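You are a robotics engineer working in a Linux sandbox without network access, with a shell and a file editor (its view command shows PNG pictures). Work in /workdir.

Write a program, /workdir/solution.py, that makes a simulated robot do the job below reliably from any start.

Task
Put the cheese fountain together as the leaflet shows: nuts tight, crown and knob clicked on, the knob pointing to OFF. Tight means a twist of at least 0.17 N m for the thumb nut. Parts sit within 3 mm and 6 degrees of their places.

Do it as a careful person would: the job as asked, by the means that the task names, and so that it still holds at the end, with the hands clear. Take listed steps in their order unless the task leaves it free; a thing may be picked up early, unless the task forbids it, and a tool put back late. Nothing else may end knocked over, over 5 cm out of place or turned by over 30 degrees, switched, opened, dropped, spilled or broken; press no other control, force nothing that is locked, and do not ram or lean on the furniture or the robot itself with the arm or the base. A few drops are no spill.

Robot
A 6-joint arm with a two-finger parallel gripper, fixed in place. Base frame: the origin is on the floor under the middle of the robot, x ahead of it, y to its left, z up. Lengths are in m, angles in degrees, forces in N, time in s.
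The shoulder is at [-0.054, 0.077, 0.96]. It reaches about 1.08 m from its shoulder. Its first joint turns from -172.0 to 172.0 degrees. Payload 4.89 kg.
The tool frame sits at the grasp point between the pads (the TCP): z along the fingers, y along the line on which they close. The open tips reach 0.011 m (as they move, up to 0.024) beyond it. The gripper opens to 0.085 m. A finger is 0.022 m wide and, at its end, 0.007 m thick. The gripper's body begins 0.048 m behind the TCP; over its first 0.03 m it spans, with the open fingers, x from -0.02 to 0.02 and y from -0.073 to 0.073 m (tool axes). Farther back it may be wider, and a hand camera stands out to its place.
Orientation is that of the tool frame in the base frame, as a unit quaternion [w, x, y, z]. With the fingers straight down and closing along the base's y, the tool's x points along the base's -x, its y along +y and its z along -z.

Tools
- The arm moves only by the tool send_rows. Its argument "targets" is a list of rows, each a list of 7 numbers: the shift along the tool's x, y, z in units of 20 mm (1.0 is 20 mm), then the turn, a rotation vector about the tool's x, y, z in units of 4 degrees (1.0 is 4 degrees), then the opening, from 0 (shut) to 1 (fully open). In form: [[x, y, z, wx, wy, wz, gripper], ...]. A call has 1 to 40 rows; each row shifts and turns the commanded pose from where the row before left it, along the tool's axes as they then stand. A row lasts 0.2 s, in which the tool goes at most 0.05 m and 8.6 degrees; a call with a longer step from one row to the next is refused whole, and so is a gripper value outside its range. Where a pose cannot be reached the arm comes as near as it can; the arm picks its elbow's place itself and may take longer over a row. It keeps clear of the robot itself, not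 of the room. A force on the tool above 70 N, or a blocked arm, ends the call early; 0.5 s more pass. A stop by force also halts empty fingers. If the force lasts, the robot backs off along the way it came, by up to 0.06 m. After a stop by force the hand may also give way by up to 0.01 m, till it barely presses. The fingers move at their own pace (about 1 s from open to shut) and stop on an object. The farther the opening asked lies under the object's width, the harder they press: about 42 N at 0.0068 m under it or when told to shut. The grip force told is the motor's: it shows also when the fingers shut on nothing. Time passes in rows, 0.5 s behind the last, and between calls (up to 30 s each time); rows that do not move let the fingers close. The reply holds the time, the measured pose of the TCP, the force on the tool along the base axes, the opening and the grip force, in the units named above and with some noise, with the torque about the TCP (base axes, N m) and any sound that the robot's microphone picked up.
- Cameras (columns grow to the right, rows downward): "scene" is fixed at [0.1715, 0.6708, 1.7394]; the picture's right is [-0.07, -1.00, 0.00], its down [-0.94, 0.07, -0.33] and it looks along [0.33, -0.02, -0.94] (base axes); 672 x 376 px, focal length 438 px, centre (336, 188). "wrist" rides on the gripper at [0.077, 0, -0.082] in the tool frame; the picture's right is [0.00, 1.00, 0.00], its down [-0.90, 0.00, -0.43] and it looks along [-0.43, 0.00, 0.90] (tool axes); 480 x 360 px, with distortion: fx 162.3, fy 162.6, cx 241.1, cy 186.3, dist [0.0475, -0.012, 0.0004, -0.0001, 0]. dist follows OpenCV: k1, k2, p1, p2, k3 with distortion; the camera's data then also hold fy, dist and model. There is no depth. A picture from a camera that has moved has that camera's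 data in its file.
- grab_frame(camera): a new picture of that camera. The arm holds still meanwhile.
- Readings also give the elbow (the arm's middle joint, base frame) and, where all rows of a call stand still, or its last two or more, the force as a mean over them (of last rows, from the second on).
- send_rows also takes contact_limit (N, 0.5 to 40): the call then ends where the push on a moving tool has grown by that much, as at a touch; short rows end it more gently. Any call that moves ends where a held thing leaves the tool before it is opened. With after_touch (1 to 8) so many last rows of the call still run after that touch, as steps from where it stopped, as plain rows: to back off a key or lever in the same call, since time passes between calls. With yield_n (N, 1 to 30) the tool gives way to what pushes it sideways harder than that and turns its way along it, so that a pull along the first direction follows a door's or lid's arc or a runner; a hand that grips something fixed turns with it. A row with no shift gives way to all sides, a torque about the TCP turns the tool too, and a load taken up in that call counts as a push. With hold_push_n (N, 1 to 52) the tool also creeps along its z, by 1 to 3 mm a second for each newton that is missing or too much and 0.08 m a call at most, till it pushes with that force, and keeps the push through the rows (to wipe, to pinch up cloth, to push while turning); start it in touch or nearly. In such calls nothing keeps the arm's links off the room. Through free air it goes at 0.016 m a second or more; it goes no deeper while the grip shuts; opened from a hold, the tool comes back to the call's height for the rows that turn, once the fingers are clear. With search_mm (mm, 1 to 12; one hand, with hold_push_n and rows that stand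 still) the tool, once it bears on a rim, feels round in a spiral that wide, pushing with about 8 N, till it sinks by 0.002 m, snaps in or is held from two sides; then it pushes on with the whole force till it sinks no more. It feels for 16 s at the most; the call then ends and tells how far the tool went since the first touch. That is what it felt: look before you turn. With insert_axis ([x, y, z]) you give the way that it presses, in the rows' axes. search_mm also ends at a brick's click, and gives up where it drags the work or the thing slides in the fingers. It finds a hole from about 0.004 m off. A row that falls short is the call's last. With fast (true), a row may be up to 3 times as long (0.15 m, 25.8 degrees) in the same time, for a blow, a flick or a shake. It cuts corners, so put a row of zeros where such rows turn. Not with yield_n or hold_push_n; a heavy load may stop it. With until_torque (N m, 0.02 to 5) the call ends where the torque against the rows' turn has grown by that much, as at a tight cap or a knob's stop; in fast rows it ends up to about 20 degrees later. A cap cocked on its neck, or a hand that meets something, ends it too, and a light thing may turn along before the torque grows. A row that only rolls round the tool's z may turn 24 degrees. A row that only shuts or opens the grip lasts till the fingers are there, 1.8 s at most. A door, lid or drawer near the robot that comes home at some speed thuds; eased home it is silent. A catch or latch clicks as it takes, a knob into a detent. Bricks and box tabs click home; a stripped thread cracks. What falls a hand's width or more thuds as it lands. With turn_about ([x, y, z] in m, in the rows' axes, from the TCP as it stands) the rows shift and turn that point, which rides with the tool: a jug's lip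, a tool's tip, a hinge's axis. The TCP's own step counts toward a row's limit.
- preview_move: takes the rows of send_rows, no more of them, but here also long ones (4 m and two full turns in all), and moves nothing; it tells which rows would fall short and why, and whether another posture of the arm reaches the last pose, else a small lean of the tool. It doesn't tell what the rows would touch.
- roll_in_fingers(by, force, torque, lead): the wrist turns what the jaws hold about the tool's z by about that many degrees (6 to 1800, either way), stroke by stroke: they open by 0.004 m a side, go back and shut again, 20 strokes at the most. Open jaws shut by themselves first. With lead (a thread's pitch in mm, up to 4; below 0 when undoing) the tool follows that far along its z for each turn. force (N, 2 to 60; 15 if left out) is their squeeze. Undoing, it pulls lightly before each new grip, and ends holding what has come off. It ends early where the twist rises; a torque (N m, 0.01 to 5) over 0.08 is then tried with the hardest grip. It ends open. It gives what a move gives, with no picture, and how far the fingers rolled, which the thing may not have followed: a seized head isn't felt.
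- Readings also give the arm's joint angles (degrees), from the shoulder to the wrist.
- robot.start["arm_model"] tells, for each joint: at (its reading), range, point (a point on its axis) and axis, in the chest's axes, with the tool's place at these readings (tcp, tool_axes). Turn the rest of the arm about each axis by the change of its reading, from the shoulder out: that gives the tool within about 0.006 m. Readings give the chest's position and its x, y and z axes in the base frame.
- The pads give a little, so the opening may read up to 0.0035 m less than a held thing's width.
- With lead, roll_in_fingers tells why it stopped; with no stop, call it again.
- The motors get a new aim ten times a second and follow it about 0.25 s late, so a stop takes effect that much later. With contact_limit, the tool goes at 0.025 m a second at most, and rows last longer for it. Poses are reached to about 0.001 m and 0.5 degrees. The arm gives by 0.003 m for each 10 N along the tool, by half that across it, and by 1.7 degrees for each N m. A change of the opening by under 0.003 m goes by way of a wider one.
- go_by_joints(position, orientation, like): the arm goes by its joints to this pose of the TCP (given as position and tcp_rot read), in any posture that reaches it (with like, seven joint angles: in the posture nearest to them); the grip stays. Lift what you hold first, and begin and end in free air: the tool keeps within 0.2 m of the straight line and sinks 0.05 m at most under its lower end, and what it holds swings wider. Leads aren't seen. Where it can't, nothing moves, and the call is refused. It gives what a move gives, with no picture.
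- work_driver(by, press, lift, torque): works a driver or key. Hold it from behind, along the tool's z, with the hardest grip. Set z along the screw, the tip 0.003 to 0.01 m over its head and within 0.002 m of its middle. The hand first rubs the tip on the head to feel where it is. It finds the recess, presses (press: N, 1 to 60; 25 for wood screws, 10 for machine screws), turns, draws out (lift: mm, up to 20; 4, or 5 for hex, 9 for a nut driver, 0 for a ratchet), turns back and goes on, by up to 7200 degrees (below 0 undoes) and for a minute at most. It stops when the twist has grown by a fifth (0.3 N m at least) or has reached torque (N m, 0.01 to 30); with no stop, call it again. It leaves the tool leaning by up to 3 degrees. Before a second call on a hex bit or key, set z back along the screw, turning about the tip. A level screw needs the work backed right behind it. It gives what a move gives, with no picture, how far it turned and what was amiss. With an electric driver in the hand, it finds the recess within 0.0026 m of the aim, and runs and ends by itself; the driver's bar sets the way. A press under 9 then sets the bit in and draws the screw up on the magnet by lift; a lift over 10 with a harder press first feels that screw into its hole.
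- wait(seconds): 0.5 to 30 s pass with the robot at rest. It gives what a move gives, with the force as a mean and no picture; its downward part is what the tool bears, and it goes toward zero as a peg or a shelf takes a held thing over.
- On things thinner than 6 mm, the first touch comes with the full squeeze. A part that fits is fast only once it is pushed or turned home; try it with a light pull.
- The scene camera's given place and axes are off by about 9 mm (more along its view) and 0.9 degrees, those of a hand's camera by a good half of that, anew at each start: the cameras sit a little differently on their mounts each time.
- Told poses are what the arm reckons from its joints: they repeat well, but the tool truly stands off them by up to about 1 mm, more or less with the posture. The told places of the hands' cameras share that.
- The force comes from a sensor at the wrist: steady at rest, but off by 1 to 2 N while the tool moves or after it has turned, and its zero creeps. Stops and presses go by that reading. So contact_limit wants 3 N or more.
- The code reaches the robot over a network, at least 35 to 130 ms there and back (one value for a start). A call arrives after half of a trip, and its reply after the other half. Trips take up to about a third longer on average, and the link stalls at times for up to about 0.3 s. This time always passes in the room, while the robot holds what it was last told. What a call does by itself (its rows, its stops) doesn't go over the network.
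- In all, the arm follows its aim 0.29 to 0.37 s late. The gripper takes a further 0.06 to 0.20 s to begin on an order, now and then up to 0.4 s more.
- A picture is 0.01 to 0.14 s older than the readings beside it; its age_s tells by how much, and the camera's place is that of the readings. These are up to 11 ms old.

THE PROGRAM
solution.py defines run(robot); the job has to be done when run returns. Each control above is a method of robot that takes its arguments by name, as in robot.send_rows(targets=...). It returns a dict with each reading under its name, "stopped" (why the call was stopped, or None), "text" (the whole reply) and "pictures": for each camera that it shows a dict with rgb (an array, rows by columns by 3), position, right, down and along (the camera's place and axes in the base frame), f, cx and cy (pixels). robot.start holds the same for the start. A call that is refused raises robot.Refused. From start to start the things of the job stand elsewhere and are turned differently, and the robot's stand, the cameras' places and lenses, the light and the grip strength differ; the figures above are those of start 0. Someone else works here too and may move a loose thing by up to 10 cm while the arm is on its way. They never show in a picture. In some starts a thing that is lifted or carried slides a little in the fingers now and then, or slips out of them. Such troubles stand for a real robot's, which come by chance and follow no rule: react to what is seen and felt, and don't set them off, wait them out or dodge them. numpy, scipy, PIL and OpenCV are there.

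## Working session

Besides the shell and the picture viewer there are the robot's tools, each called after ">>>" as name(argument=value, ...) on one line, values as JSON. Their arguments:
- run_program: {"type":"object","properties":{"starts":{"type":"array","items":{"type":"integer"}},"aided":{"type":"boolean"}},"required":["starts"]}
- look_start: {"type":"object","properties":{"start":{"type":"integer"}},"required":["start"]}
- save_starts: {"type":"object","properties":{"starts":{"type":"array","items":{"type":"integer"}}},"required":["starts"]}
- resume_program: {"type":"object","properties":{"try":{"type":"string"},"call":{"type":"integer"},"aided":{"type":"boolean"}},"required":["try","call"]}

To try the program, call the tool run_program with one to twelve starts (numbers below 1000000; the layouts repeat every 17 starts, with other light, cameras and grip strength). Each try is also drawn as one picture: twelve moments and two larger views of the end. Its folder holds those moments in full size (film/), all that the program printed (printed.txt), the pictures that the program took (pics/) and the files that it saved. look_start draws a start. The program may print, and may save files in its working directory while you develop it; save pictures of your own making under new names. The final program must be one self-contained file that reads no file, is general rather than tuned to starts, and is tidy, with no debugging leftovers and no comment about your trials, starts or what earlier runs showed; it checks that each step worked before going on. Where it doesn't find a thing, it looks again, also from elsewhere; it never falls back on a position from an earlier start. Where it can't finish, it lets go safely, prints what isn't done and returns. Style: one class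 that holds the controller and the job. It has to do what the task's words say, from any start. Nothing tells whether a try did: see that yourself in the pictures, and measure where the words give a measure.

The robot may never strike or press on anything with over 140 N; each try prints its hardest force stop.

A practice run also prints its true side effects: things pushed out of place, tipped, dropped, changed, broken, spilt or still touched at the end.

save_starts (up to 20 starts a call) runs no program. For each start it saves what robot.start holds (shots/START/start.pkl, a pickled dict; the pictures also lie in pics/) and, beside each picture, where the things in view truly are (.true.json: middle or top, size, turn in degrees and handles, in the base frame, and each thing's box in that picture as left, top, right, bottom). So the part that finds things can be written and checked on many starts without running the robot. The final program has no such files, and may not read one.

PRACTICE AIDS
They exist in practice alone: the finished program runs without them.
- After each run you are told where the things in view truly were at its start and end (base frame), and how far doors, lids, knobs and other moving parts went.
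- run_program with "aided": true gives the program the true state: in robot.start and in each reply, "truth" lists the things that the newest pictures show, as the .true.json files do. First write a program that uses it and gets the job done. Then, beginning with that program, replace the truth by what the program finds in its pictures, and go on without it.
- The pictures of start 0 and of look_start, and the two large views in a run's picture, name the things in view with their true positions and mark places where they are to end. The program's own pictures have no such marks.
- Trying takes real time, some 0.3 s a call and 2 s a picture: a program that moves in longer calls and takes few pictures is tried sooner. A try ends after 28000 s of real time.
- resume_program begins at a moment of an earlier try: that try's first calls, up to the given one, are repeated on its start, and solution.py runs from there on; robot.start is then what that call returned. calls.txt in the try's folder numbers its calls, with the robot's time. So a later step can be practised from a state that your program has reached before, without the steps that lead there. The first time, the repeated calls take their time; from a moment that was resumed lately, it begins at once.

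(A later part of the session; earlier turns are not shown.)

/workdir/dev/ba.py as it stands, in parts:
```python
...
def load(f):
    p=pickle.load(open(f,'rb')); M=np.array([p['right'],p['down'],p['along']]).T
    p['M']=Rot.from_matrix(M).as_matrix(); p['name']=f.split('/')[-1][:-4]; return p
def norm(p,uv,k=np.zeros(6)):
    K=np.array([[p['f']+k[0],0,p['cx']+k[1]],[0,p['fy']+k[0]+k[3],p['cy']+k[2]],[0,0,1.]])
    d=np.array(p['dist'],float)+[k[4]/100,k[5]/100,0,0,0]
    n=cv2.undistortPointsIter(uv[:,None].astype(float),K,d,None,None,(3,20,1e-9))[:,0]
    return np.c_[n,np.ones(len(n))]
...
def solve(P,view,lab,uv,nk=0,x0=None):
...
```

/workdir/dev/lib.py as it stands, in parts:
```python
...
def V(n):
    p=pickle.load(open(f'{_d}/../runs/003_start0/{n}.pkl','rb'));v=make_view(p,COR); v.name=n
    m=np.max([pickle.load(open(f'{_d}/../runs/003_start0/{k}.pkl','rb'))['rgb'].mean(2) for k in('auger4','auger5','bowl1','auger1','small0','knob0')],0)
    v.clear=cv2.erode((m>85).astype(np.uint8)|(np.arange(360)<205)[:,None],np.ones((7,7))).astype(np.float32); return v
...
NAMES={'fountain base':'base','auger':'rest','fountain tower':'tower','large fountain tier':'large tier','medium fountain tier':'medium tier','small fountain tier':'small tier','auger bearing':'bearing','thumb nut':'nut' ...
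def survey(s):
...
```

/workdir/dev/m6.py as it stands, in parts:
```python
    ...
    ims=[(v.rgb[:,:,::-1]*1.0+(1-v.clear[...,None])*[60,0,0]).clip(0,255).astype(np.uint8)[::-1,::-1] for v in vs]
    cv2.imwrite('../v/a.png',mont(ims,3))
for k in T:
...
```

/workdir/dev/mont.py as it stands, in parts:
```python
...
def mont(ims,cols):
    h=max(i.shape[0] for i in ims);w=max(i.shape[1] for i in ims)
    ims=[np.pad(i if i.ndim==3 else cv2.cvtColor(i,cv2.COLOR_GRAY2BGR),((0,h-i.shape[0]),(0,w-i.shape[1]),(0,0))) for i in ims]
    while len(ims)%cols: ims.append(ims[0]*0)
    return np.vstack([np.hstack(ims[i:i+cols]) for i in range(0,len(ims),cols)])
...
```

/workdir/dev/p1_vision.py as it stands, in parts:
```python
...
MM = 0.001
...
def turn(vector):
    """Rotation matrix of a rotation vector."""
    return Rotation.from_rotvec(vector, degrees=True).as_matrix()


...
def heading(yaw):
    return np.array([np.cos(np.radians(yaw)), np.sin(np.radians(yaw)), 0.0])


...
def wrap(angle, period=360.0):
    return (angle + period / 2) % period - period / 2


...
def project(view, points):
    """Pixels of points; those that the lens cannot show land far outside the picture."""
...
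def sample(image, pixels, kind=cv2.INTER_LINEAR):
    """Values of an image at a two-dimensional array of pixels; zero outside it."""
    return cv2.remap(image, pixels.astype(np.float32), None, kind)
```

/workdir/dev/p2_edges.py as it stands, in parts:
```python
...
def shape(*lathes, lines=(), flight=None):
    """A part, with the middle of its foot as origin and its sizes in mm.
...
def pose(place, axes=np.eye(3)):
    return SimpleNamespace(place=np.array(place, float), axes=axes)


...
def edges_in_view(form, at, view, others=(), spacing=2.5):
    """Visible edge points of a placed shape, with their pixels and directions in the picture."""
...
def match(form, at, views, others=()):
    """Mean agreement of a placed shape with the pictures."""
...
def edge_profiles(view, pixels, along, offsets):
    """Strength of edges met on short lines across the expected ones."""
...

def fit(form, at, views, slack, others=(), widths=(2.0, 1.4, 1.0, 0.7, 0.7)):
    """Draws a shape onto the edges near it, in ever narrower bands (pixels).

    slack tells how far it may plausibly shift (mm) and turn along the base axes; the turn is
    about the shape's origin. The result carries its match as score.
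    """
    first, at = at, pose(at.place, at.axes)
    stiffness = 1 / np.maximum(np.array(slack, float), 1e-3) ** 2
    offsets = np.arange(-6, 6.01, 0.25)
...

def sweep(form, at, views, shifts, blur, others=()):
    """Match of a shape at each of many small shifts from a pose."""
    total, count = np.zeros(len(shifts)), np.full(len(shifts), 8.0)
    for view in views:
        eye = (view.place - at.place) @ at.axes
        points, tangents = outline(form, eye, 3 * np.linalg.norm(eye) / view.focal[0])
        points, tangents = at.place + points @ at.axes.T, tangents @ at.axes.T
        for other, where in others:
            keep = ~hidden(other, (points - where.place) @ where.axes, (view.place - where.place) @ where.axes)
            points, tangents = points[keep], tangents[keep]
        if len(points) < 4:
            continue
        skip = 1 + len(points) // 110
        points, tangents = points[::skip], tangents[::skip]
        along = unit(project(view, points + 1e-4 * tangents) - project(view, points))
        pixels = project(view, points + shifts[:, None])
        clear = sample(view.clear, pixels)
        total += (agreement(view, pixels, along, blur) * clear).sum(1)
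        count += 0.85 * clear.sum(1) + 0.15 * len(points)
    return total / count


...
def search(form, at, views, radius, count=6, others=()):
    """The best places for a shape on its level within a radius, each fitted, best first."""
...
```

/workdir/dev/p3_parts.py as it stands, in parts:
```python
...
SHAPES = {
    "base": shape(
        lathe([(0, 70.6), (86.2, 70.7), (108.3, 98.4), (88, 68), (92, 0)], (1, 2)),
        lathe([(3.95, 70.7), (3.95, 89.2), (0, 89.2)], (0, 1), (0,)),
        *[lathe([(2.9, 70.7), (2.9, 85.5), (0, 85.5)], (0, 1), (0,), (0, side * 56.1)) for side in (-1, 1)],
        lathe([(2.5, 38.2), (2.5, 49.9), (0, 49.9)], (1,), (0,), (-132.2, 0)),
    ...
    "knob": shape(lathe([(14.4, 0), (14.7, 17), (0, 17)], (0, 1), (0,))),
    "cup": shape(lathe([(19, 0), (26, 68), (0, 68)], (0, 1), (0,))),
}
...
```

```bash
cd /workdir/dev && cat mont.py && cat > m7.py <<'EOF'
from lib import *
ims=[]
for n in ['auger1','auger4','tower0','tower1','bowl1','bowl3','nut1','knob1','panel1','crown1','bear1','large1']:
    v=V(n); im=np.ascontiguousarray(v.rgb[::-1,::-1,::-1]); cv2.putText(im,n,(5,350),0,0.6,(0,255,255),2); ims.append(im)
cv2.imwrite('../v/a.png',mont(ims,4))
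EOF
python3 m7.py; cat e6.py; ls ../runs/007_start0 ../runs/007_start0/film
```

```text
import sys,pickle,cv2,numpy as np
def load(f):
    if f.endswith('.pkl'): return pickle.load(open(f,'rb'))['rgb'][:,:,::-1].copy()
    return cv2.imread(f)
def mont(ims,cols):
    h=max(i.shape[0] for i in ims);w=max(i.shape[1] for i in ims)
    ims=[np.pad(i if i.ndim==3 else cv2.cvtColor(i,cv2.COLOR_GRAY2BGR),((0,h-i.shape[0]),(0,w-i.shape[1]),(0,0))) for i in ims]
    while len(ims)%cols: ims.append(ims[0]*0)
    return np.vstack([np.hstack(ims[i:i+cols]) for i in range(0,len(ims),cols)])
if __name__=='__main__':
    # out cols scale x0,y0,x1,y1 files   (wrist pictures are turned upright)
    out,cols,sc,box=sys.argv[1],int(sys.argv[2]),float(sys.argv[3]),sys.argv[4]
    ims=[]
    for f in sys.argv[5:]:
        im=load(f)
        if im.shape[:2]==(360,480): im=im[::-1,::-1]
        if box!='-':
            x0,y0,x1,y1=map(int,box.split(','));im=im[y0:y1,x0:x1]
        im=cv2.resize(im,None,fx=sc,fy=sc,interpolation=cv2.INTER_CUBIC)
        cv2.putText(im,f.split('/')[-1].split('.')[0],(3,14),0,0.5,(0,255,0),1);ims.append(im)
    cv2.imwrite(out,mont(ims,cols))
import pickle
def run(robot):
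    st={};log=[]
    def take(o):
        q=o['tcp_rot']; st['t']=pose(o['position'],Rotation.from_quat([*q[1:],q[0]]).as_matrix()); st['o']=o
    take(robot.start); st['c']=st['t']
    def go(end,tag,n=1,**k):
        P=[st['c']]+line_poses(st['c'],end,0.045,8)+[end]*n; st['c']=end
        take(robot.send_rows(targets=[[*map(float,(b.place-a.place)@a.axes/0.02),*map(float,turn_vector(a.axes.T@b.axes)/4),0.3] for a,b in zip(P,P[1:])],**k))
        v=make_view(robot.grab_frame(camera='wrist')['pictures']['wrist'])
        log.append((tag,end.place,end.axes,st['t'].place,st['t'].axes,v.place,v.axes,st['o']['stopped'],st['o']['force'],st['o']['joint angles']))
    rng=np.random.default_rng(0)
    G=pose([0.44,0.66,1.0],hand_axes(55,40))
    go(G,'go')
    for i in range(12): go(pose(G.place,hand_axes(55+0.15*i,40)),'yaw')
    for i in range(12): go(pose(G.place,hand_axes(55,40+0.15*i)),'pitch')
    for i in range(20): go(pose(G.place+rng.uniform(-1.5,1.5,3)*MM,G.axes),'pos')
    for i in range(30): go(pose(G.place,turn(rng.uniform(-1,1,3))@G.axes),'rot')
    for i in range(8): go(pose(G.place+rng.uniform(-1.5,1.5,3)*MM,turn(rng.uniform(-1,1,3))@G.axes),'contact',contact_limit=20)
    for i in range(8): go(pose(G.place+rng.uniform(-1.5,1.5,3)*MM,turn(rng.uniform(-1,1,3))@G.axes),'yield',yield_n=20)
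    pickle.dump(log,open('log.pkl','wb'))
../runs/007_start0:
calls.txt
film
film.png
log.pkl
pics
printed.txt
solution.py

../runs/007_start0/film:
00_0s.png
01_11s.png
02_16s.png
03_28s.png
04_39s.png
05_50s.png
06_56s.png
07_67s.png
08_78s.png
09_89s.png
10_95s.png
11_104s.png
```

View /workdir/v/a.png

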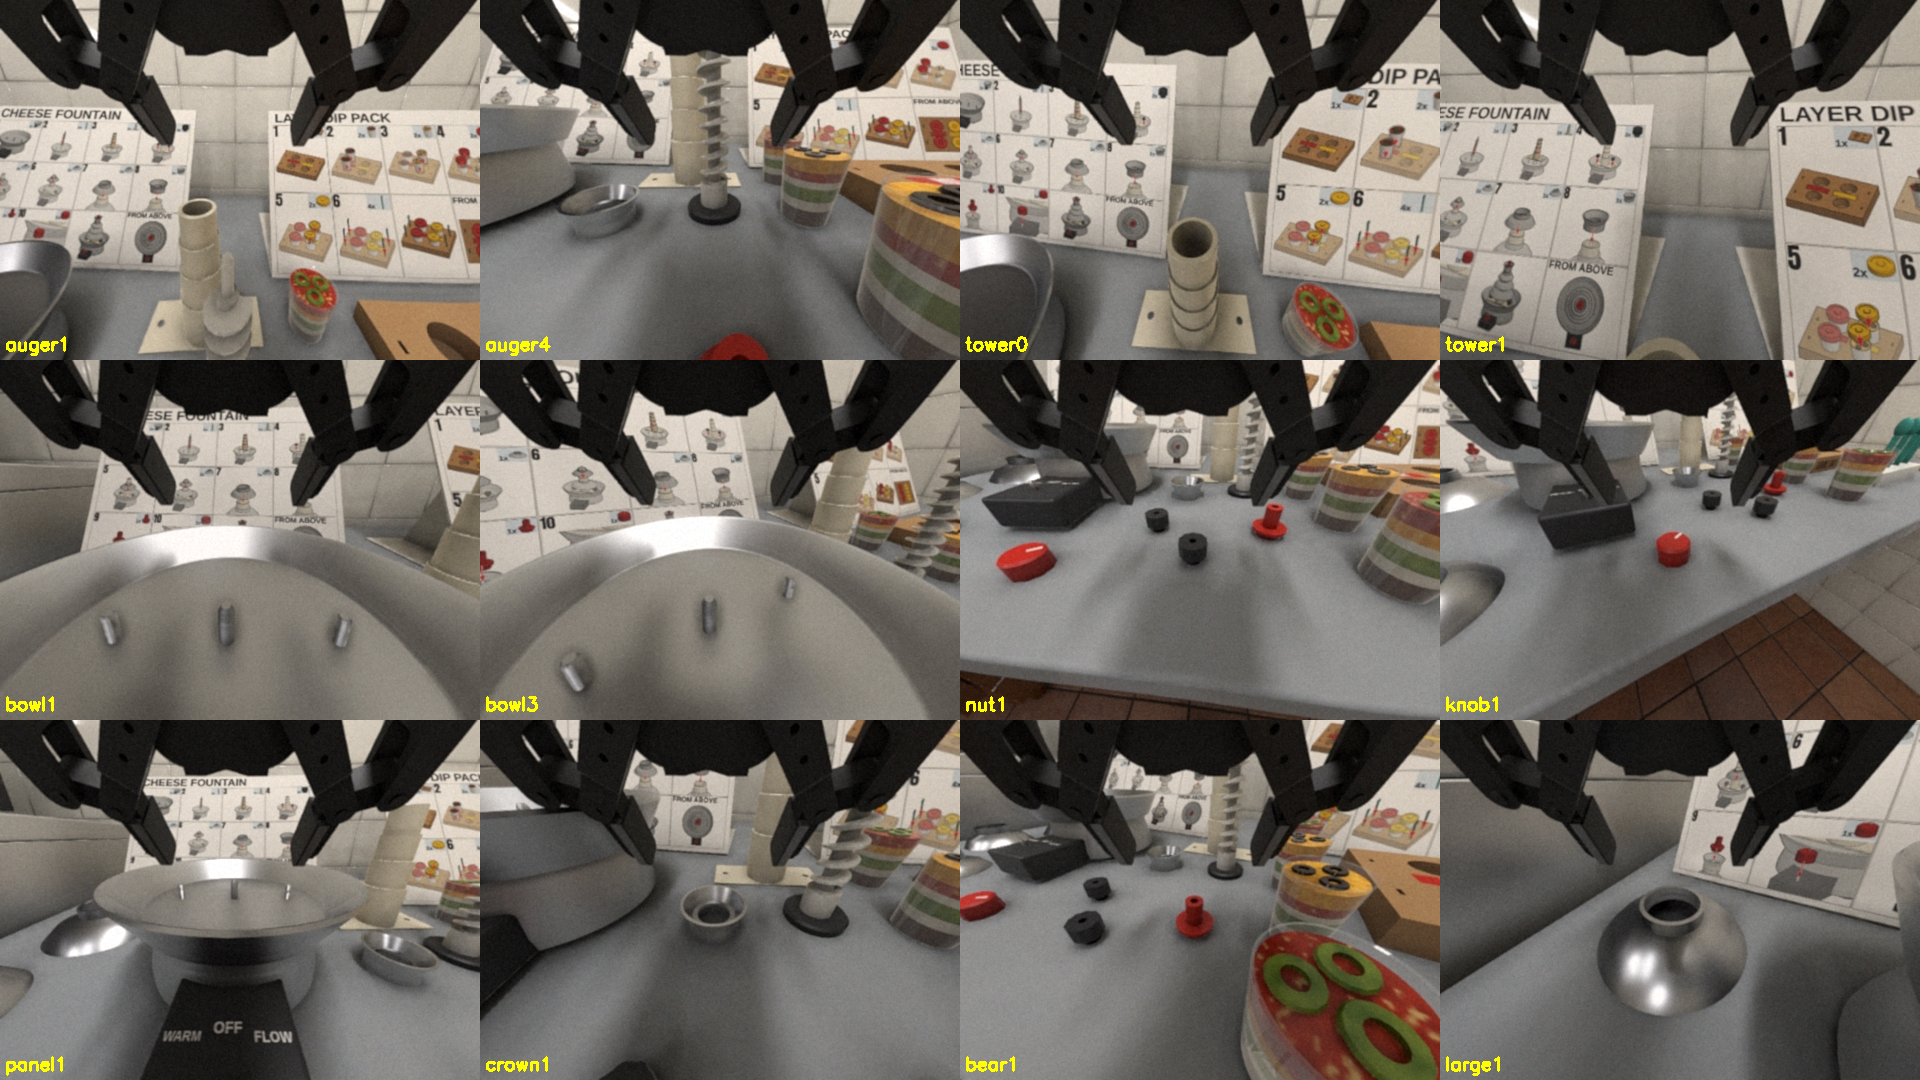

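View /workdir/runs/007_start0/film.png

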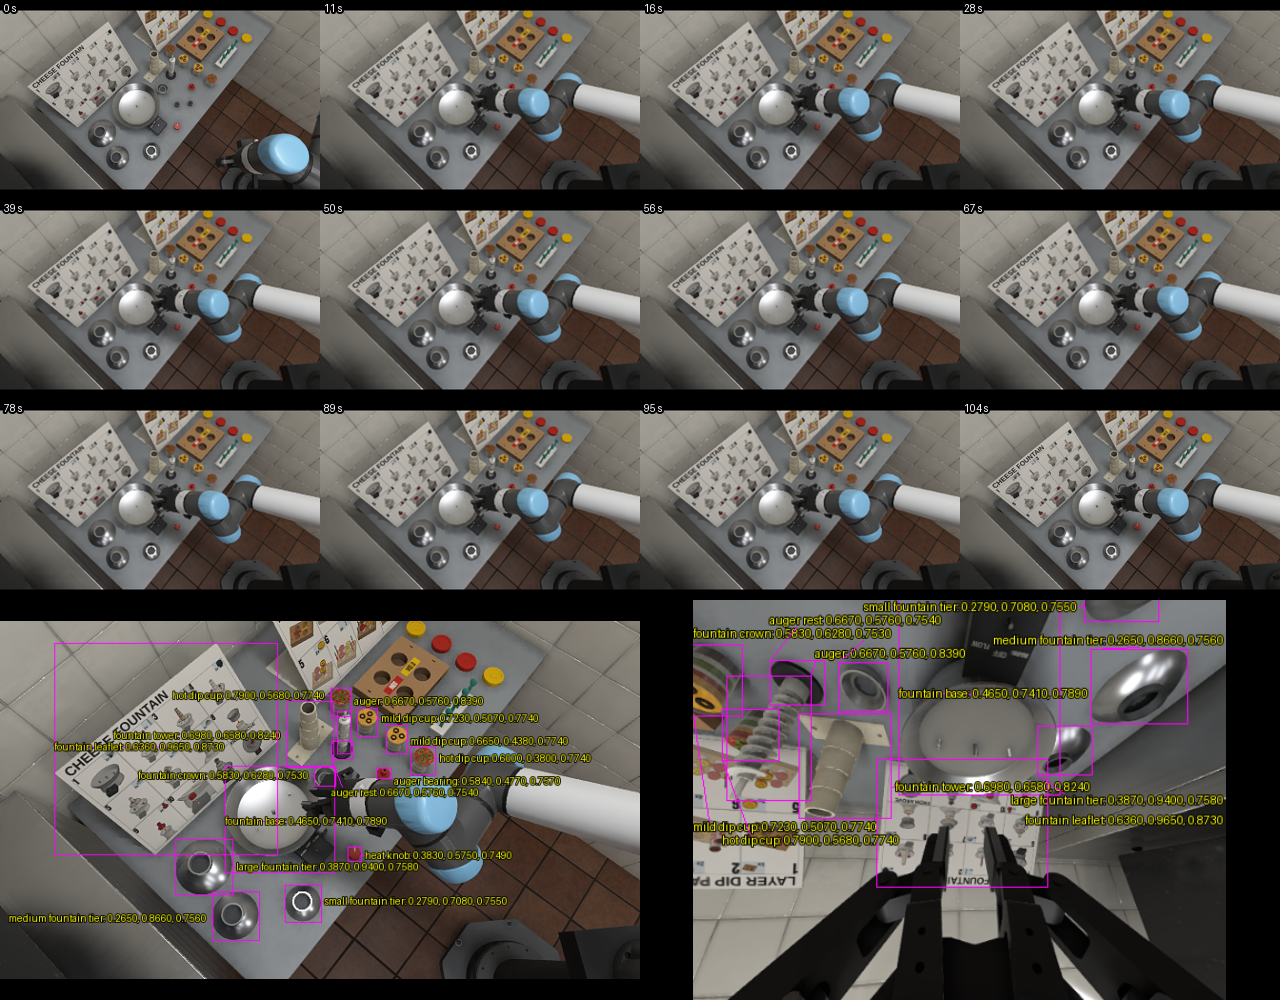

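```bash
cd /workdir && ls runs/007_start0/pics | head -5; cat runs/007_start0/pics/$(ls runs/007_start0/pics | grep json | head -1); echo; head -5 runs/007_start0/calls.txt; ls runs/006_start0 runs/004_start0; cut -c1-700 runs/006_start0/printed.txt | head -12; grep -h -i "commanded" runs/00*/printed.txt | cut -c1-900 | head -3; df -h /workdir | tail -1
```

```text
000_scene.json
000_scene.png
000_wrist.json
000_wrist.png
002_wrist.json
{"position": [0.1715, 0.6708, 1.7394], "right": [-0.0734, -0.9973, 0.0], "down": [-0.9413, 0.0693, -0.3303], "along": [0.3294, -0.0242, -0.9439], "f": 438.4, "cx": 336.0, "cy": 188.0, "age_s": 0.024}
1 3.1 s send_rows
2 3.1 s grab_frame
3 4.2 s send_rows
4 4.2 s grab_frame
5 5.3 s send_rows
runs/004_start0:
calls.txt
film
film.png
g0_0.pkl
g0_30.pkl
g0_55.pkl
g0_85.pkl
g1_0.pkl
g1_30.pkl
g1_55.pkl
g1_85.pkl
pics
printed.txt
solution.py
w0.pkl
w30.pkl
w55.pkl
w85.pkl

runs/006_start0:
calls.txt
film
film.png
pics
printed.txt
solution.py
go 4.8 [-0.4  0.2  0.5] [-0.11 -0.04 -0.23] [2.3, 0.0, -0.8] 
   cam [-55.5 -54.5  82.9] [ 77.64   0.28 -82.4 ] [-19.92 -20.02  88.48]
wait 5.9 [-0.4  0.2  0.7] [-0.11 -0.04 -0.23] [2.35, -0.05, -0.84] 
   cam [-55.4 -54.5  83. ] [ 77.57   0.21 -82.3 ] [-19.93 -20.03  88.48]
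wait 7.0 [-0.4  0.2  0.6] [-0.11 -0.04 -0.23] [2.34, -0.2, -0.93] 
   cam [-55.4 -54.5  83. ] [ 77.57   0.21 -82.4 ] [-19.93 -20.03  88.48]
zero 8.3 [-0.4  0.2  0.6] [-0.11 -0.04 -0.23] [2.26, -0.32, -1.08] 
zero 9.5 [-0.4  0.2  0.6] [-0.11 -0.04 -0.23] [2.24, -0.38, -1.17] 
zero 10.8 [-0.4  0.2  0.6] [-0.11 -0.04 -0.23] [2.28, -0.25, -1.14] 
fix 11.8 [-0.4  0.3 -0.6] [-0.11 -0.04  0.28] [2.1, 0.5, -1.0] 
fix 12.9 [ 0.6 -1.   0.7] [ 0.38  0.28 -0.08] [2.5, 0.7, -0.8] 
fix 14.0 [ 0.6  0.4 -0.4] [-0.17 -0.19 -0.08] [2.8, 0.3, -0.9] 
touch 53.0 [-1.   0.  -3.6] [0.34 0.39 0.39] [-0.1, -0.9, 0.6] stopped in row 13: the force on the tool changed by as much as was asked; the commanded pose now lies on the row's line, as far along as the tool got
touch 56.9 [-0.7 -0.1 -3.2] [0.34 0.39 0.39] [-1.4, -0.1, 1.6] stopped in row 4: the force on the tool changed by as much as was asked; the commanded pose now lies on the row's line, as far along as the tool got
stopped in row 4: the force on the tool changed by as much as was asked; the commanded pose now lies on the row's line, as far along as the tool got
/dev/vda        252G  1.6G   80G   2% /
```

```bash
cd /workdir/dev && cat > m8.py <<'EOF'
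from lib import *
for s in range(17):
    T=json.load(open(f'../shots/{s}/pics/000_scene.true.json'))['things']
    b=[t for t in T if t['name']=='fountain base'][0];y=b['yaw']+90;B=np.array([*b['centre'][:2],.74])+0.0245*heading(y);A=turn([0,0,y])
    out=[]
    for t in T[1:]:
        k=NAMES.get(t['name'],t['name']);q=(np.array(t['centre'])-B)@A*1000
        out.append('%s(%d,%d%s)'%(k[:3],q[0],q[1],',%d'%wrap(t['yaw']+90-y) if k in('tower','knob') else ''))
    print(s,'B(%.2f,%.2f,%d)'%(B[0],B[1],y),*out)
EOF
python3 m8.py
```

```text
0 B(0.48,0.76,45) res(1,-259) tow(81,-223,3) lar(61,195) med(-77,229) sma(-179,108) bea(-127,-270) nut(-176,-193) nut(-129,-146) cro(-20,-163) kno(-199,-59,-58)
1 B(0.48,0.69,45) res(16,-257) tow(165,-209,66) lar(30,202) med(-156,244) sma(-186,106) bea(-90,-267) nut(-184,-227) nut(-216,-75) cro(-82,-171) kno(-190,12,-91)
2 B(0.49,0.77,47) res(-46,-246) tow(118,-251,-102) lar(48,213) med(-157,230) sma(-188,108) bea(-123,-215) nut(-128,-290) nut(-184,-197) cro(-33,-170) kno(-236,-159,29)
3 B(0.48,0.76,45) res(55,-178) tow(210,-214,-100) lar(47,207) med(-116,248) sma(-180,98) bea(-170,-161) nut(-85,-282) nut(-228,-20) cro(-35,-187) kno(-138,-242,59)
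4 B(0.48,0.76,45) res(-143,-248) tow(123,-227,-6) lar(61,200) med(-130,229) sma(-176,109) bea(-197,-59) nut(-248,70) nut(-221,-125) cro(20,-198) kno(-217,4,17)
5 B(0.45,0.66,46) res(7,-262) tow(208,-254,114) lar(47,206) med(-202,237) sma(-178,108) bea(-100,-251) nut(-211,-88) nut(56,-173) cro(-59,-162) kno(-239,-266,4) min(-179,533) min(-179,533)
6 B(0.49,0.77,45) res(-14,-270) tow(99,-216,-34) lar(57,231) med(-187,224) sma(-197,102) bea(-156,-161) nut(-65,213) nut(-226,-121) cro(-83,-156) kno(-130,-272,-128) cup(-194,-353) cup(-107,-358) tas(-171,-478) tas(-171,-516) cup(-17,-350)
7 B(0.48,0.76,45) res(9,-271) tow(157,-248,114) lar(46,221) med(-145,229) sma(-177,114) bea(-202,-154) nut(12,-158) nut(-71,-238) cro(-98,-173) kno(-206,-62,-80)
8 B(0.59,0.72,45) res(-45,-239) tow(127,-232,-74) lar(56,200) med(-129,254) sma(-183,99) bea(-204,-137) nut(-199,23) nut(-220,-47) cro(-3,-164) kno(-166,-193,-92) cup(-183,-350) tas(-161,-475) tas(-161,-513) tas(-162,-550) cup(-97,-355)
9 B(0.48,0.69,45) res(-15,-273) tow(101,-197,-34) lar(67,214) med(-133,234) sma(-192,112) bea(-189,-269) nut(-229,33) nut(-211,-88) cro(-23,-158) kno(-102,-178,-55) cup(-183,-350) cup(-97,-355) tas(-161,-475) tas(-161,-513)
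10 B(0.51,0.76,42) res(23,-219) tow(160,-209,-100) lar(-30,217) med(-205,251) sma(-226,116) bea(-226,-13) nut(19,-146) nut(-187,-190) cro(-86,-179) kno(-190,-251,124)
11 B(0.55,0.69,45) res(-45,-183) tow(129,-222,-124) lar(31,225) med(-205,239) sma(-175,110) bea(-33,-256) nut(-236,-32) nut(-199,23) cro(-143,-190) kno(-217,-200,174) tas(-161,-475) cup(-183,-350) tas(-161,-513) tas(-161,-551) tas(-160,-589)
12 B(0.54,0.64,41) res(-49,-284) tow(148,-240,13) lar(36,213) med(-150,226) sma(-200,67) bea(41,-233) nut(-170,-222) nut(-31,-210) cro(-147,-293) kno(-118,-156,-91)
13 B(0.48,0.69,45) res(-40,-267) tow(136,-220,34) lar(27,202) med(-185,241) sma(-180,86) bea(-139,-275) nut(-204,-43) nut(-144,-183) cro(-49,-183) kno(-211,-181,-11) cup(-183,-350) cup(-97,-355) tas(-161,-475) aug(-40,-267) cup(-6,-347)
14 B(0.39,0.72,45) res(-88,-222) tow(44,-152,89) lar(30,237) med(-113,236) sma(-199,107) bea(-194,-255) nut(-196,-19) nut(-213,226) cro(-242,-109) kno(-216,-188,-123)
15 B(0.48,0.69,45) res(-57,-169) tow(80,-239,-4) lar(41,210) med(-146,244) sma(-201,88) bea(173,-182) nut(-215,-72) nut(-196,-200) cro(-93,-270) kno(-125,-181,-19) cup(-183,-350)
16 B(0.38,0.67,44) res(-57,-277) tow(115,-257,-65) lar(36,206) med(-148,231) sma(-199,23) bea(39,-167) nut(-134,-161) nut(-195,-126) cro(-53,-188) kno(-146,-246,163) cup(-189,-362) cup(-102,-366) tas(-165,-486) tas(-164,-525) tas(-163,-563)
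```

```bash
cd /workdir/dev && python3 - <<'EOF'
s=open('p2_edges.py').read()
a=s.index('def fit('); b=s.index('def sweep(')
s=s[:a]+'''def fit(form, at, views, slack, others=(), widths=(2.0, 1.4, 1.0, 0.7, 0.7), about=None):
    """Draws a shape onto the edges near it, in ever narrower bands (pixels).

    slack tells how far it may plausibly shift (mm) and turn, in the frame about (its own if
    left out). The result carries its match as score.
    """
    first, about, drift = at, about or at, np.zeros(6)
    stiffness = 1 / np.maximum(np.array(slack, float), 1e-3) ** 2
    offsets = np.arange(-6, 6.01, 0.25)
    at = pose(at.place, at.axes)
    for width in widths:
        strengths, levers = [], []
        for view in views:
            points, pixels, along = edges_in_view(form, at, view, others)
            if len(points) < 4:
                continue
            strength, across = edge_profiles(view, pixels, along, offsets)
            moves = [axis * MM for axis in about.axes.T]
            moves += [np.cross(np.radians(axis), points - about.place) for axis in about.axes.T]
            levers.append(np.stack([((project(view, points + 0.1 * move) - pixels) * across).sum(1) * 10
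                                    for move in moves], 1))
            strengths.append(strength)
        if not levers:
            break
        strength, lever = np.vstack(strengths), np.vstack(levers)
        change = np.zeros(6)
        for _ in range(15):
            pull = strength * np.exp(-0.5 * ((offsets - (lever @ change)[:, None]) / width) ** 2)
            mass = pull.sum(1) + 1e-9
            weighted = lever.T * mass / (mass + 8 * width)
            change = np.linalg.solve(weighted @ lever + np.diag(stiffness),
                                     weighted @ (pull @ offsets / mass) - stiffness * drift)
        drift = drift + change
        swing = turn(about.axes @ drift[3:])
        at = pose(about.place + about.axes @ drift[:3] * MM + swing @ (first.place - about.place), swing @ first.axes)
    at.score = match(form, at, views, others)
    return at


def contrast(form, at, views, others=()):
    """How the colour inside a placed shape differs from that round it (logarithms of red, green, blue)."""
    steps = []
    for view in views:
        pixels = edges_in_view(form, at, view, others)[1]
        if len(pixels) > 8:
            inner, outer = (sample(view.tone, (pixels + share * (pixels - pixels.mean(0)))[None])[0]
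                            for share in (-0.25, 0.8))
            steps.append(np.median(inner, 0) - np.median(outer, 0))
    return np.median(steps, 0) if steps else np.zeros(3)


'''+s[b:]
open('p2_edges.py','w').write(s)
s=open('p3_parts.py').read()
s=s.replace('[(19, 0), (26, 68), (0, 68)]','[(18.8, 0), (25.3, 66), (0, 68)]')
open('p3_parts.py','w').write(s)
EOF
cat > m9.py <<'EOF'
from lib import *
s=int(sys.argv[1]);t0=time.time();vs,T,c=survey(s)
b=T['base'][0];y=b['yaw']+90;B=np.array([*b['centre'][:2],.74])+0.0245*heading(y)
at=fit(SHAPES['base'],pose(B,turn([0,0,y])),vs,(5,5,5,0,0,3));print(s,'base',(at.place-B)*1000,round(at.score,2))
oth=[(SHAPES['base'],at)]
for k in SHAPES:
    if k in('base','auger'): continue
    f=shape(SHAPES[k].lathes[0])
    R=search(f,pose(at.place-0.04*heading(y)-0.03*heading(y+90)),[vs[i] for i in(0,1,2,3,5,6)],0.38,12,oth);good=[];bad=[];seen=[]
    for r in R:
        if any(np.linalg.norm(r.place-q)<0.004 for q in seen): continue
        seen.append(r.place)
        if k=='tower':
            r=max((pose(r.place,turn([0,0,a])) for a in range(0,180,3)),key=lambda p:match(SHAPES[k],p,vs,oth))
        r=fit(SHAPES[k],r,vs,(3,3,0,0,0,3),oth);cc=contrast(f,r,vs,oth)
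        d,who=min((np.linalg.norm(r.place[:2]-t['centre'][:2]),kk) for kk in T for t in T[kk])
        txt='%.2f[r%.1f b%.1f]'%(r.score,cc[0]-cc[1],cc.mean())
        if who==k and d<0.003: good.append(txt)
        elif who!=k or d>0.03: bad.append(txt+(who[:3] if d<0.04 else '?'))
    print('  ',k[:6],*good,'|',*sorted(bad)[::-1][:2])
print(round(time.time()-t0))
EOF
export OMP_NUM_THREADS=1; (for s in 1 3 5 8; do python3 m9.py $s; done > /tmp/a.txt &  for s in 10 14 15 16; do python3 m9.py $s; done > /tmp/b.txt; wait); cat /tmp/a.txt /tmp/b.txt
```

```text
1 base [-0.26  0.9   0.37] 0.47
   rest 0.72[r0.0 b-0.5] | 0.47[r0.0 b-0.2]cro 0.44[r0.0 b-0.0]?
   tower 0.47[r0.0 b0.2] | 0.22[r-0.0 b0.0]? 0.19[r0.2 b-0.1]cup
   nut 0.59[r0.0 b-0.5] 0.59[r0.0 b-0.4] | 0.34[r0.4 b-0.1]kno 0.33[r-0.0 b-0.2]cro
   large  0.54[r-0.0 b-0.3] | 0.44[r0.0 b-0.1]bas 0.36[r0.0 b-0.1]?
   medium 0.56[r-0.0 b-0.3] | 0.43[r0.0 b-0.1]? 0.42[r-0.0 b-0.1]bas
   small  0.63[r-0.0 b-0.4] | 0.37[r-0.0 b-0.3]med 0.31[r0.0 b-0.2]cro
   crown 0.53[r0.0 b-0.2] | 0.38[r-0.0 b-0.5]lar 0.36[r0.0 b-0.1]?
   bearin 0.58[r0.8 b-0.4] | 0.40[r0.0 b-0.0]? 0.36[r-0.0 b-0.0]?
   knob 0.60[r0.6 b-0.2] | 0.53[r0.0 b-0.5]nut 0.52[r0.7 b-0.4]bea
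   cup 0.58[r0.1 b0.1] 0.54[r0.1 b0.0] 0.51[r0.3 b-0.2] | 0.38[r0.0 b-0.2]? 0.37[r-0.0 b-0.2]?
52
3 base [-2.11  0.6   0.76] 0.48
   rest 0.72[r0.0 b-0.6] | 0.49[r0.0 b-0.0]? 0.49[r-0.0 b-0.1]?
   tower 0.37[r0.0 b0.1] | 0.25[r-0.1 b0.1]? 0.17[r0.2 b-0.1]cup
   nut 0.56[r0.0 b-0.4] 0.57[r0.0 b-0.5] | 0.36[r-0.0 b-0.2]cro 0.32[r0.6 b-0.2]kno
   large  0.56[r-0.0 b-0.3] | 0.49[r-0.0 b-0.1]bas 0.46[r0.0 b-0.1]?
   medium 0.53[r-0.0 b-0.3] | 0.42[r-0.0 b-0.1]? 0.40[r0.0 b-0.1]?
   small  0.62[r0.0 b-0.4] | 0.40[r-0.0 b-0.1]? 0.36[r0.0 b-0.1]?
   crown 0.56[r0.0 b-0.2] | 0.44[r0.0 b-0.1]? 0.42[r0.0 b0.1]?
   bearin 0.56[r0.6 b-0.4] | 0.38[r0.7 b-0.3]kno 0.33[r0.0 b-0.5]nut
   knob 0.67[r0.7 b-0.3] | 0.51[r0.0 b-0.5]nut 0.51[r0.0 b-0.4]nut
   cup 0.54[r0.3 b-0.3] 0.55[r0.1 b-0.0] | 0.36[r0.0 b-0.2]? 0.35[r-0.0 b-0.0]?
51
5 base [-0.02 -0.2   0.51] 0.49
   rest 0.70[r0.0 b-0.6] | 0.48[r0.0 b-0.2]cro 0.47[r0.0 b-0.0]?
   tower 0.41[r0.0 b0.0] | 0.22[r-0.1 b0.1]? 0.16[r0.2 b-0.2]cup
   nut 0.58[r0.0 b-0.3] 0.56[r0.0 b-0.5] | 0.34[r-0.0 b-0.2]cro 0.32[r0.6 b-0.2]kno
   large  0.57[r0.0 b-0.3] | 0.45[r0.0 b-0.3]? 0.45[r-0.0 b-0.3]?
   medium 0.62[r0.0 b-0.2] | 0.33[r0.0 b0.0]bas 0.32[r-0.0 b-0.1]?
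   small  0.62[r0.0 b-0.4] | 0.38[r0.0 b-0.2]med 0.33[r0.0 b-0.2]cro
   crown 0.59[r0.0 b-0.2] | 0.42[r0.0 b0.1]? 0.41[r0.0 b0.0]?
   bearin 0.59[r0.7 b-0.4] | 0.43[r0.0 b-0.0]? 0.39[r0.0 b-0.1]?
   knob 0.65[r0.7 b-0.3] | 0.52[r0.0 b-0.4]nut 0.51[r0.0 b-0.5]nut
   cup 0.56[r0.1 b-0.0] 0.56[r0.2 b-0.1] 0.53[r0.2 b-0.3] | 0.42[r0.0 b-0.3]? 0.42[r-0.0 b-0.2]?
48
8 base [0.86 0.31 0.05] 0.51
   rest 0.70[r0.0 b-0.6] | 0.54[r0.0 b-0.2]cro 0.46[r0.0 b-0.1]?
   tower 0.46[r0.0 b0.1] | 0.25[r-0.1 b0.1]? 0.19[r0.0 b-0.0]cup
   nut 0.55[r0.0 b-0.3] 0.56[r0.0 b-0.4] | 0.43[r-0.0 b-0.1]cro 0.35[r0.0 b0.4]res
   large  0.57[r-0.0 b-0.3] | 0.48[r0.0 b-0.2]? 0.46[r0.0 b-0.2]?
   medium 0.54[r-0.0 b-0.3] | 0.46[r0.0 b-0.1]? 0.40[r0.0 b-0.2]?
   small  0.64[r0.0 b-0.3] | 0.41[r0.0 b-0.2]? 0.38[r0.0 b-0.1]?
   crown 0.60[r0.0 b-0.2] | 0.45[r0.0 b0.1]? 0.40[r0.0 b-0.1]?
   bearin 0.53[r0.5 b-0.3] 0.53[r0.5 b-0.3] | 0.42[r-0.0 b-0.1]? 0.38[r0.6 b-0.2]kno
   knob 0.62[r0.7 b-0.3] | 0.55[r0.0 b-0.4]nut 0.53[r0.0 b-0.3]nut
   cup 0.57[r0.2 b-0.1] 0.54[r0.3 b-0.3] 0.51[r0.2 b0.1] 0.48[r0.2 b-0.3] | 0.39[r0.0 b-0.2]? 0.35[r0.0 b-0.2]?
56
10 base [-0.7  -0.19  0.5 ] 0.46
   rest 0.68[r0.0 b-0.5] | 0.51[r0.0 b-0.0]? 0.48[r0.0 b-0.3]cro
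   tower 0.40[r0.0 b0.1] | 0.17[r0.1 b-0.1]cup 0.15[r-0.0 b0.1]?
   nut 0.57[r0.0 b-0.4] 0.57[r0.0 b-0.4] | 0.37[r-0.0 b-0.3]cro 0.36[r0.6 b-0.2]kno
   large  0.57[r0.0 b-0.4] | 0.39[r0.0 b-0.1]? 0.38[r0.0 b-0.1]?
   medium 0.54[r-0.0 b-0.2] | 0.37[r0.0 b-0.1]? 0.37[r0.0 b-0.1]?
   small  0.64[r0.0 b-0.4] | 0.36[r0.0 b-0.4]med 0.34[r0.0 b-0.1]?
   crown 0.56[r0.0 b-0.3] | 0.39[r0.0 b-0.5]lar 0.36[r0.0 b-0.1]?
   bearin 0.55[r0.6 b-0.4] 0.55[r0.6 b-0.4] | 0.37[r0.7 b-0.3]kno 0.32[r-0.0 b-0.3]cro
   knob 0.64[r0.8 b-0.3] | 0.56[r0.0 b-0.4]nut 0.51[r0.6 b-0.3]bea
   cup 0.53[r0.2 b-0.2] 0.58[r0.2 b0.1] 0.55[r0.1 b0.1] 0.38[r0.1 b-0.1] | 0.36[r-0.0 b-0.1]? 0.28[r-0.0 b-0.1]?
55
14 base [ 0.22 -1.23 -0.98] 0.48
   rest 0.71[r0.0 b-0.5] | 0.45[r0.0 b-0.3]cro 0.42[r0.0 b0.2]cro
   tower 0.46[r0.0 b0.1] | 0.26[r-0.1 b0.0]? 0.17[r0.2 b-0.1]cup
   nut 0.56[r0.0 b-0.3] 0.51[r0.0 b-0.6] | 0.37[r0.0 b-0.0]cro 0.31[r0.6 b-0.1]kno
   large  0.58[r0.0 b-0.3] | 0.46[r0.0 b-0.2]? 0.44[r0.0 b-0.2]?
   medium 0.57[r0.0 b-0.3] | 0.41[r0.0 b-0.2]? 0.36[r-0.0 b-0.1]?
   small  0.63[r-0.0 b-0.3] | 0.42[r0.0 b-0.1]? 0.37[r-0.0 b-0.2]?
   crown 0.61[r-0.0 b-0.0] | 0.38[r0.0 b-0.0]? 0.36[r0.0 b-0.2]?
   bearin 0.56[r0.7 b-0.4] | 0.37[r0.6 b-0.2]kno 0.34[r0.0 b-0.4]nut
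   knob 0.61[r0.6 b-0.2] | 0.54[r0.0 b-0.4]nut 0.53[r-0.0 b-0.3]cro
   cup 0.55[r0.2 b-0.2] 0.53[r0.0 b-0.0] 0.57[r0.1 b0.1] 0.48[r0.2 b-0.2] | 0.34[r-0.0 b-0.1]? 0.32[r0.0 b-0.1]?
53
15 base [ 0.09 -0.79  0.36] 0.47
   rest 0.70[r0.0 b-0.6] | 0.42[r0.0 b-0.3]cro 0.41[r-0.0 b-0.1]?
   tower 0.42[r0.0 b0.1] | 0.24[r-0.1 b0.0]? 0.16[r-0.0 b0.3]?
   nut 0.57[r0.0 b-0.4] 0.57[r-0.0 b-0.5] | 0.33[r-0.0 b-0.2]cro 0.31[r0.7 b-0.2]kno
   large  0.57[r-0.0 b-0.3] | 0.45[r0.0 b-0.2]? 0.44[r-0.0 b-0.2]?
   medium 0.54[r0.0 b-0.3] | 0.40[r0.0 b-0.1]? 0.38[r-0.0 b-0.1]?
   small  0.62[r-0.0 b-0.3] | 0.35[r0.0 b-0.4]med 0.31[r-0.0 b-0.1]cro
   crown 0.51[r0.0 b-0.2] | 0.40[r0.0 b0.0]? 0.40[r0.0 b0.0]?
   bearin 0.48[r0.7 b-0.5] | 0.37[r0.6 b-0.3]kno 0.34[r0.0 b-0.1]?
   knob 0.64[r0.7 b-0.3] | 0.54[r0.0 b-0.4]nut 0.53[r0.0 b-0.5]nut
   cup 0.50[r0.1 b-0.0] 0.50[r0.2 b-0.3] 0.53[r0.1 b-0.0] 0.45[r0.1 b-0.2] | 0.34[r-0.0 b-0.2]? 0.32[r0.0 b-0.2]?
46
16 base [ 0.34 -0.92 -0.01] 0.49
   rest 0.73[r0.0 b-0.6] | 0.49[r0.0 b-0.3]cro 0.48[r0.0 b-0.0]?
   tower 0.44[r0.1 b0.0] | 0.24[r-0.1 b0.0]? 0.19[r0.2 b-0.1]cup
   nut 0.57[r0.0 b-0.4] 0.56[r0.0 b-0.3] | 0.35[r-0.0 b-0.1]cro 0.34[r0.6 b-0.4]bea
   large  0.56[r-0.0 b-0.3] | 0.47[r0.0 b-0.2]? 0.46[r0.0 b-0.1]?
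   medium 0.58[r0.0 b-0.3] | 0.42[r-0.0 b-0.1]? 0.42[r-0.0 b-0.0]?
   small  0.61[r-0.0 b-0.3] | 0.39[r0.0 b-0.1]? 0.39[r0.0 b-0.1]?
   crown 0.57[r0.0 b-0.2] | 0.42[r-0.0 b-0.1]? 0.42[r-0.0 b-0.1]?
   bearin 0.56[r0.6 b-0.4] | 0.35[r0.6 b-0.2]kno 0.33[r0.0 b-0.4]nut
   knob 0.63[r0.7 b-0.3] | 0.58[r0.7 b-0.4]bea 0.55[r0.0 b-0.4]nut
   cup 0.55[r0.1 b-0.1] 0.51[r0.3 b-0.3] 0.47[r0.2 b-0.3] | 0.41[r0.0 b-0.3]? 0.39[r-0.0 b-0.2]?
54
```

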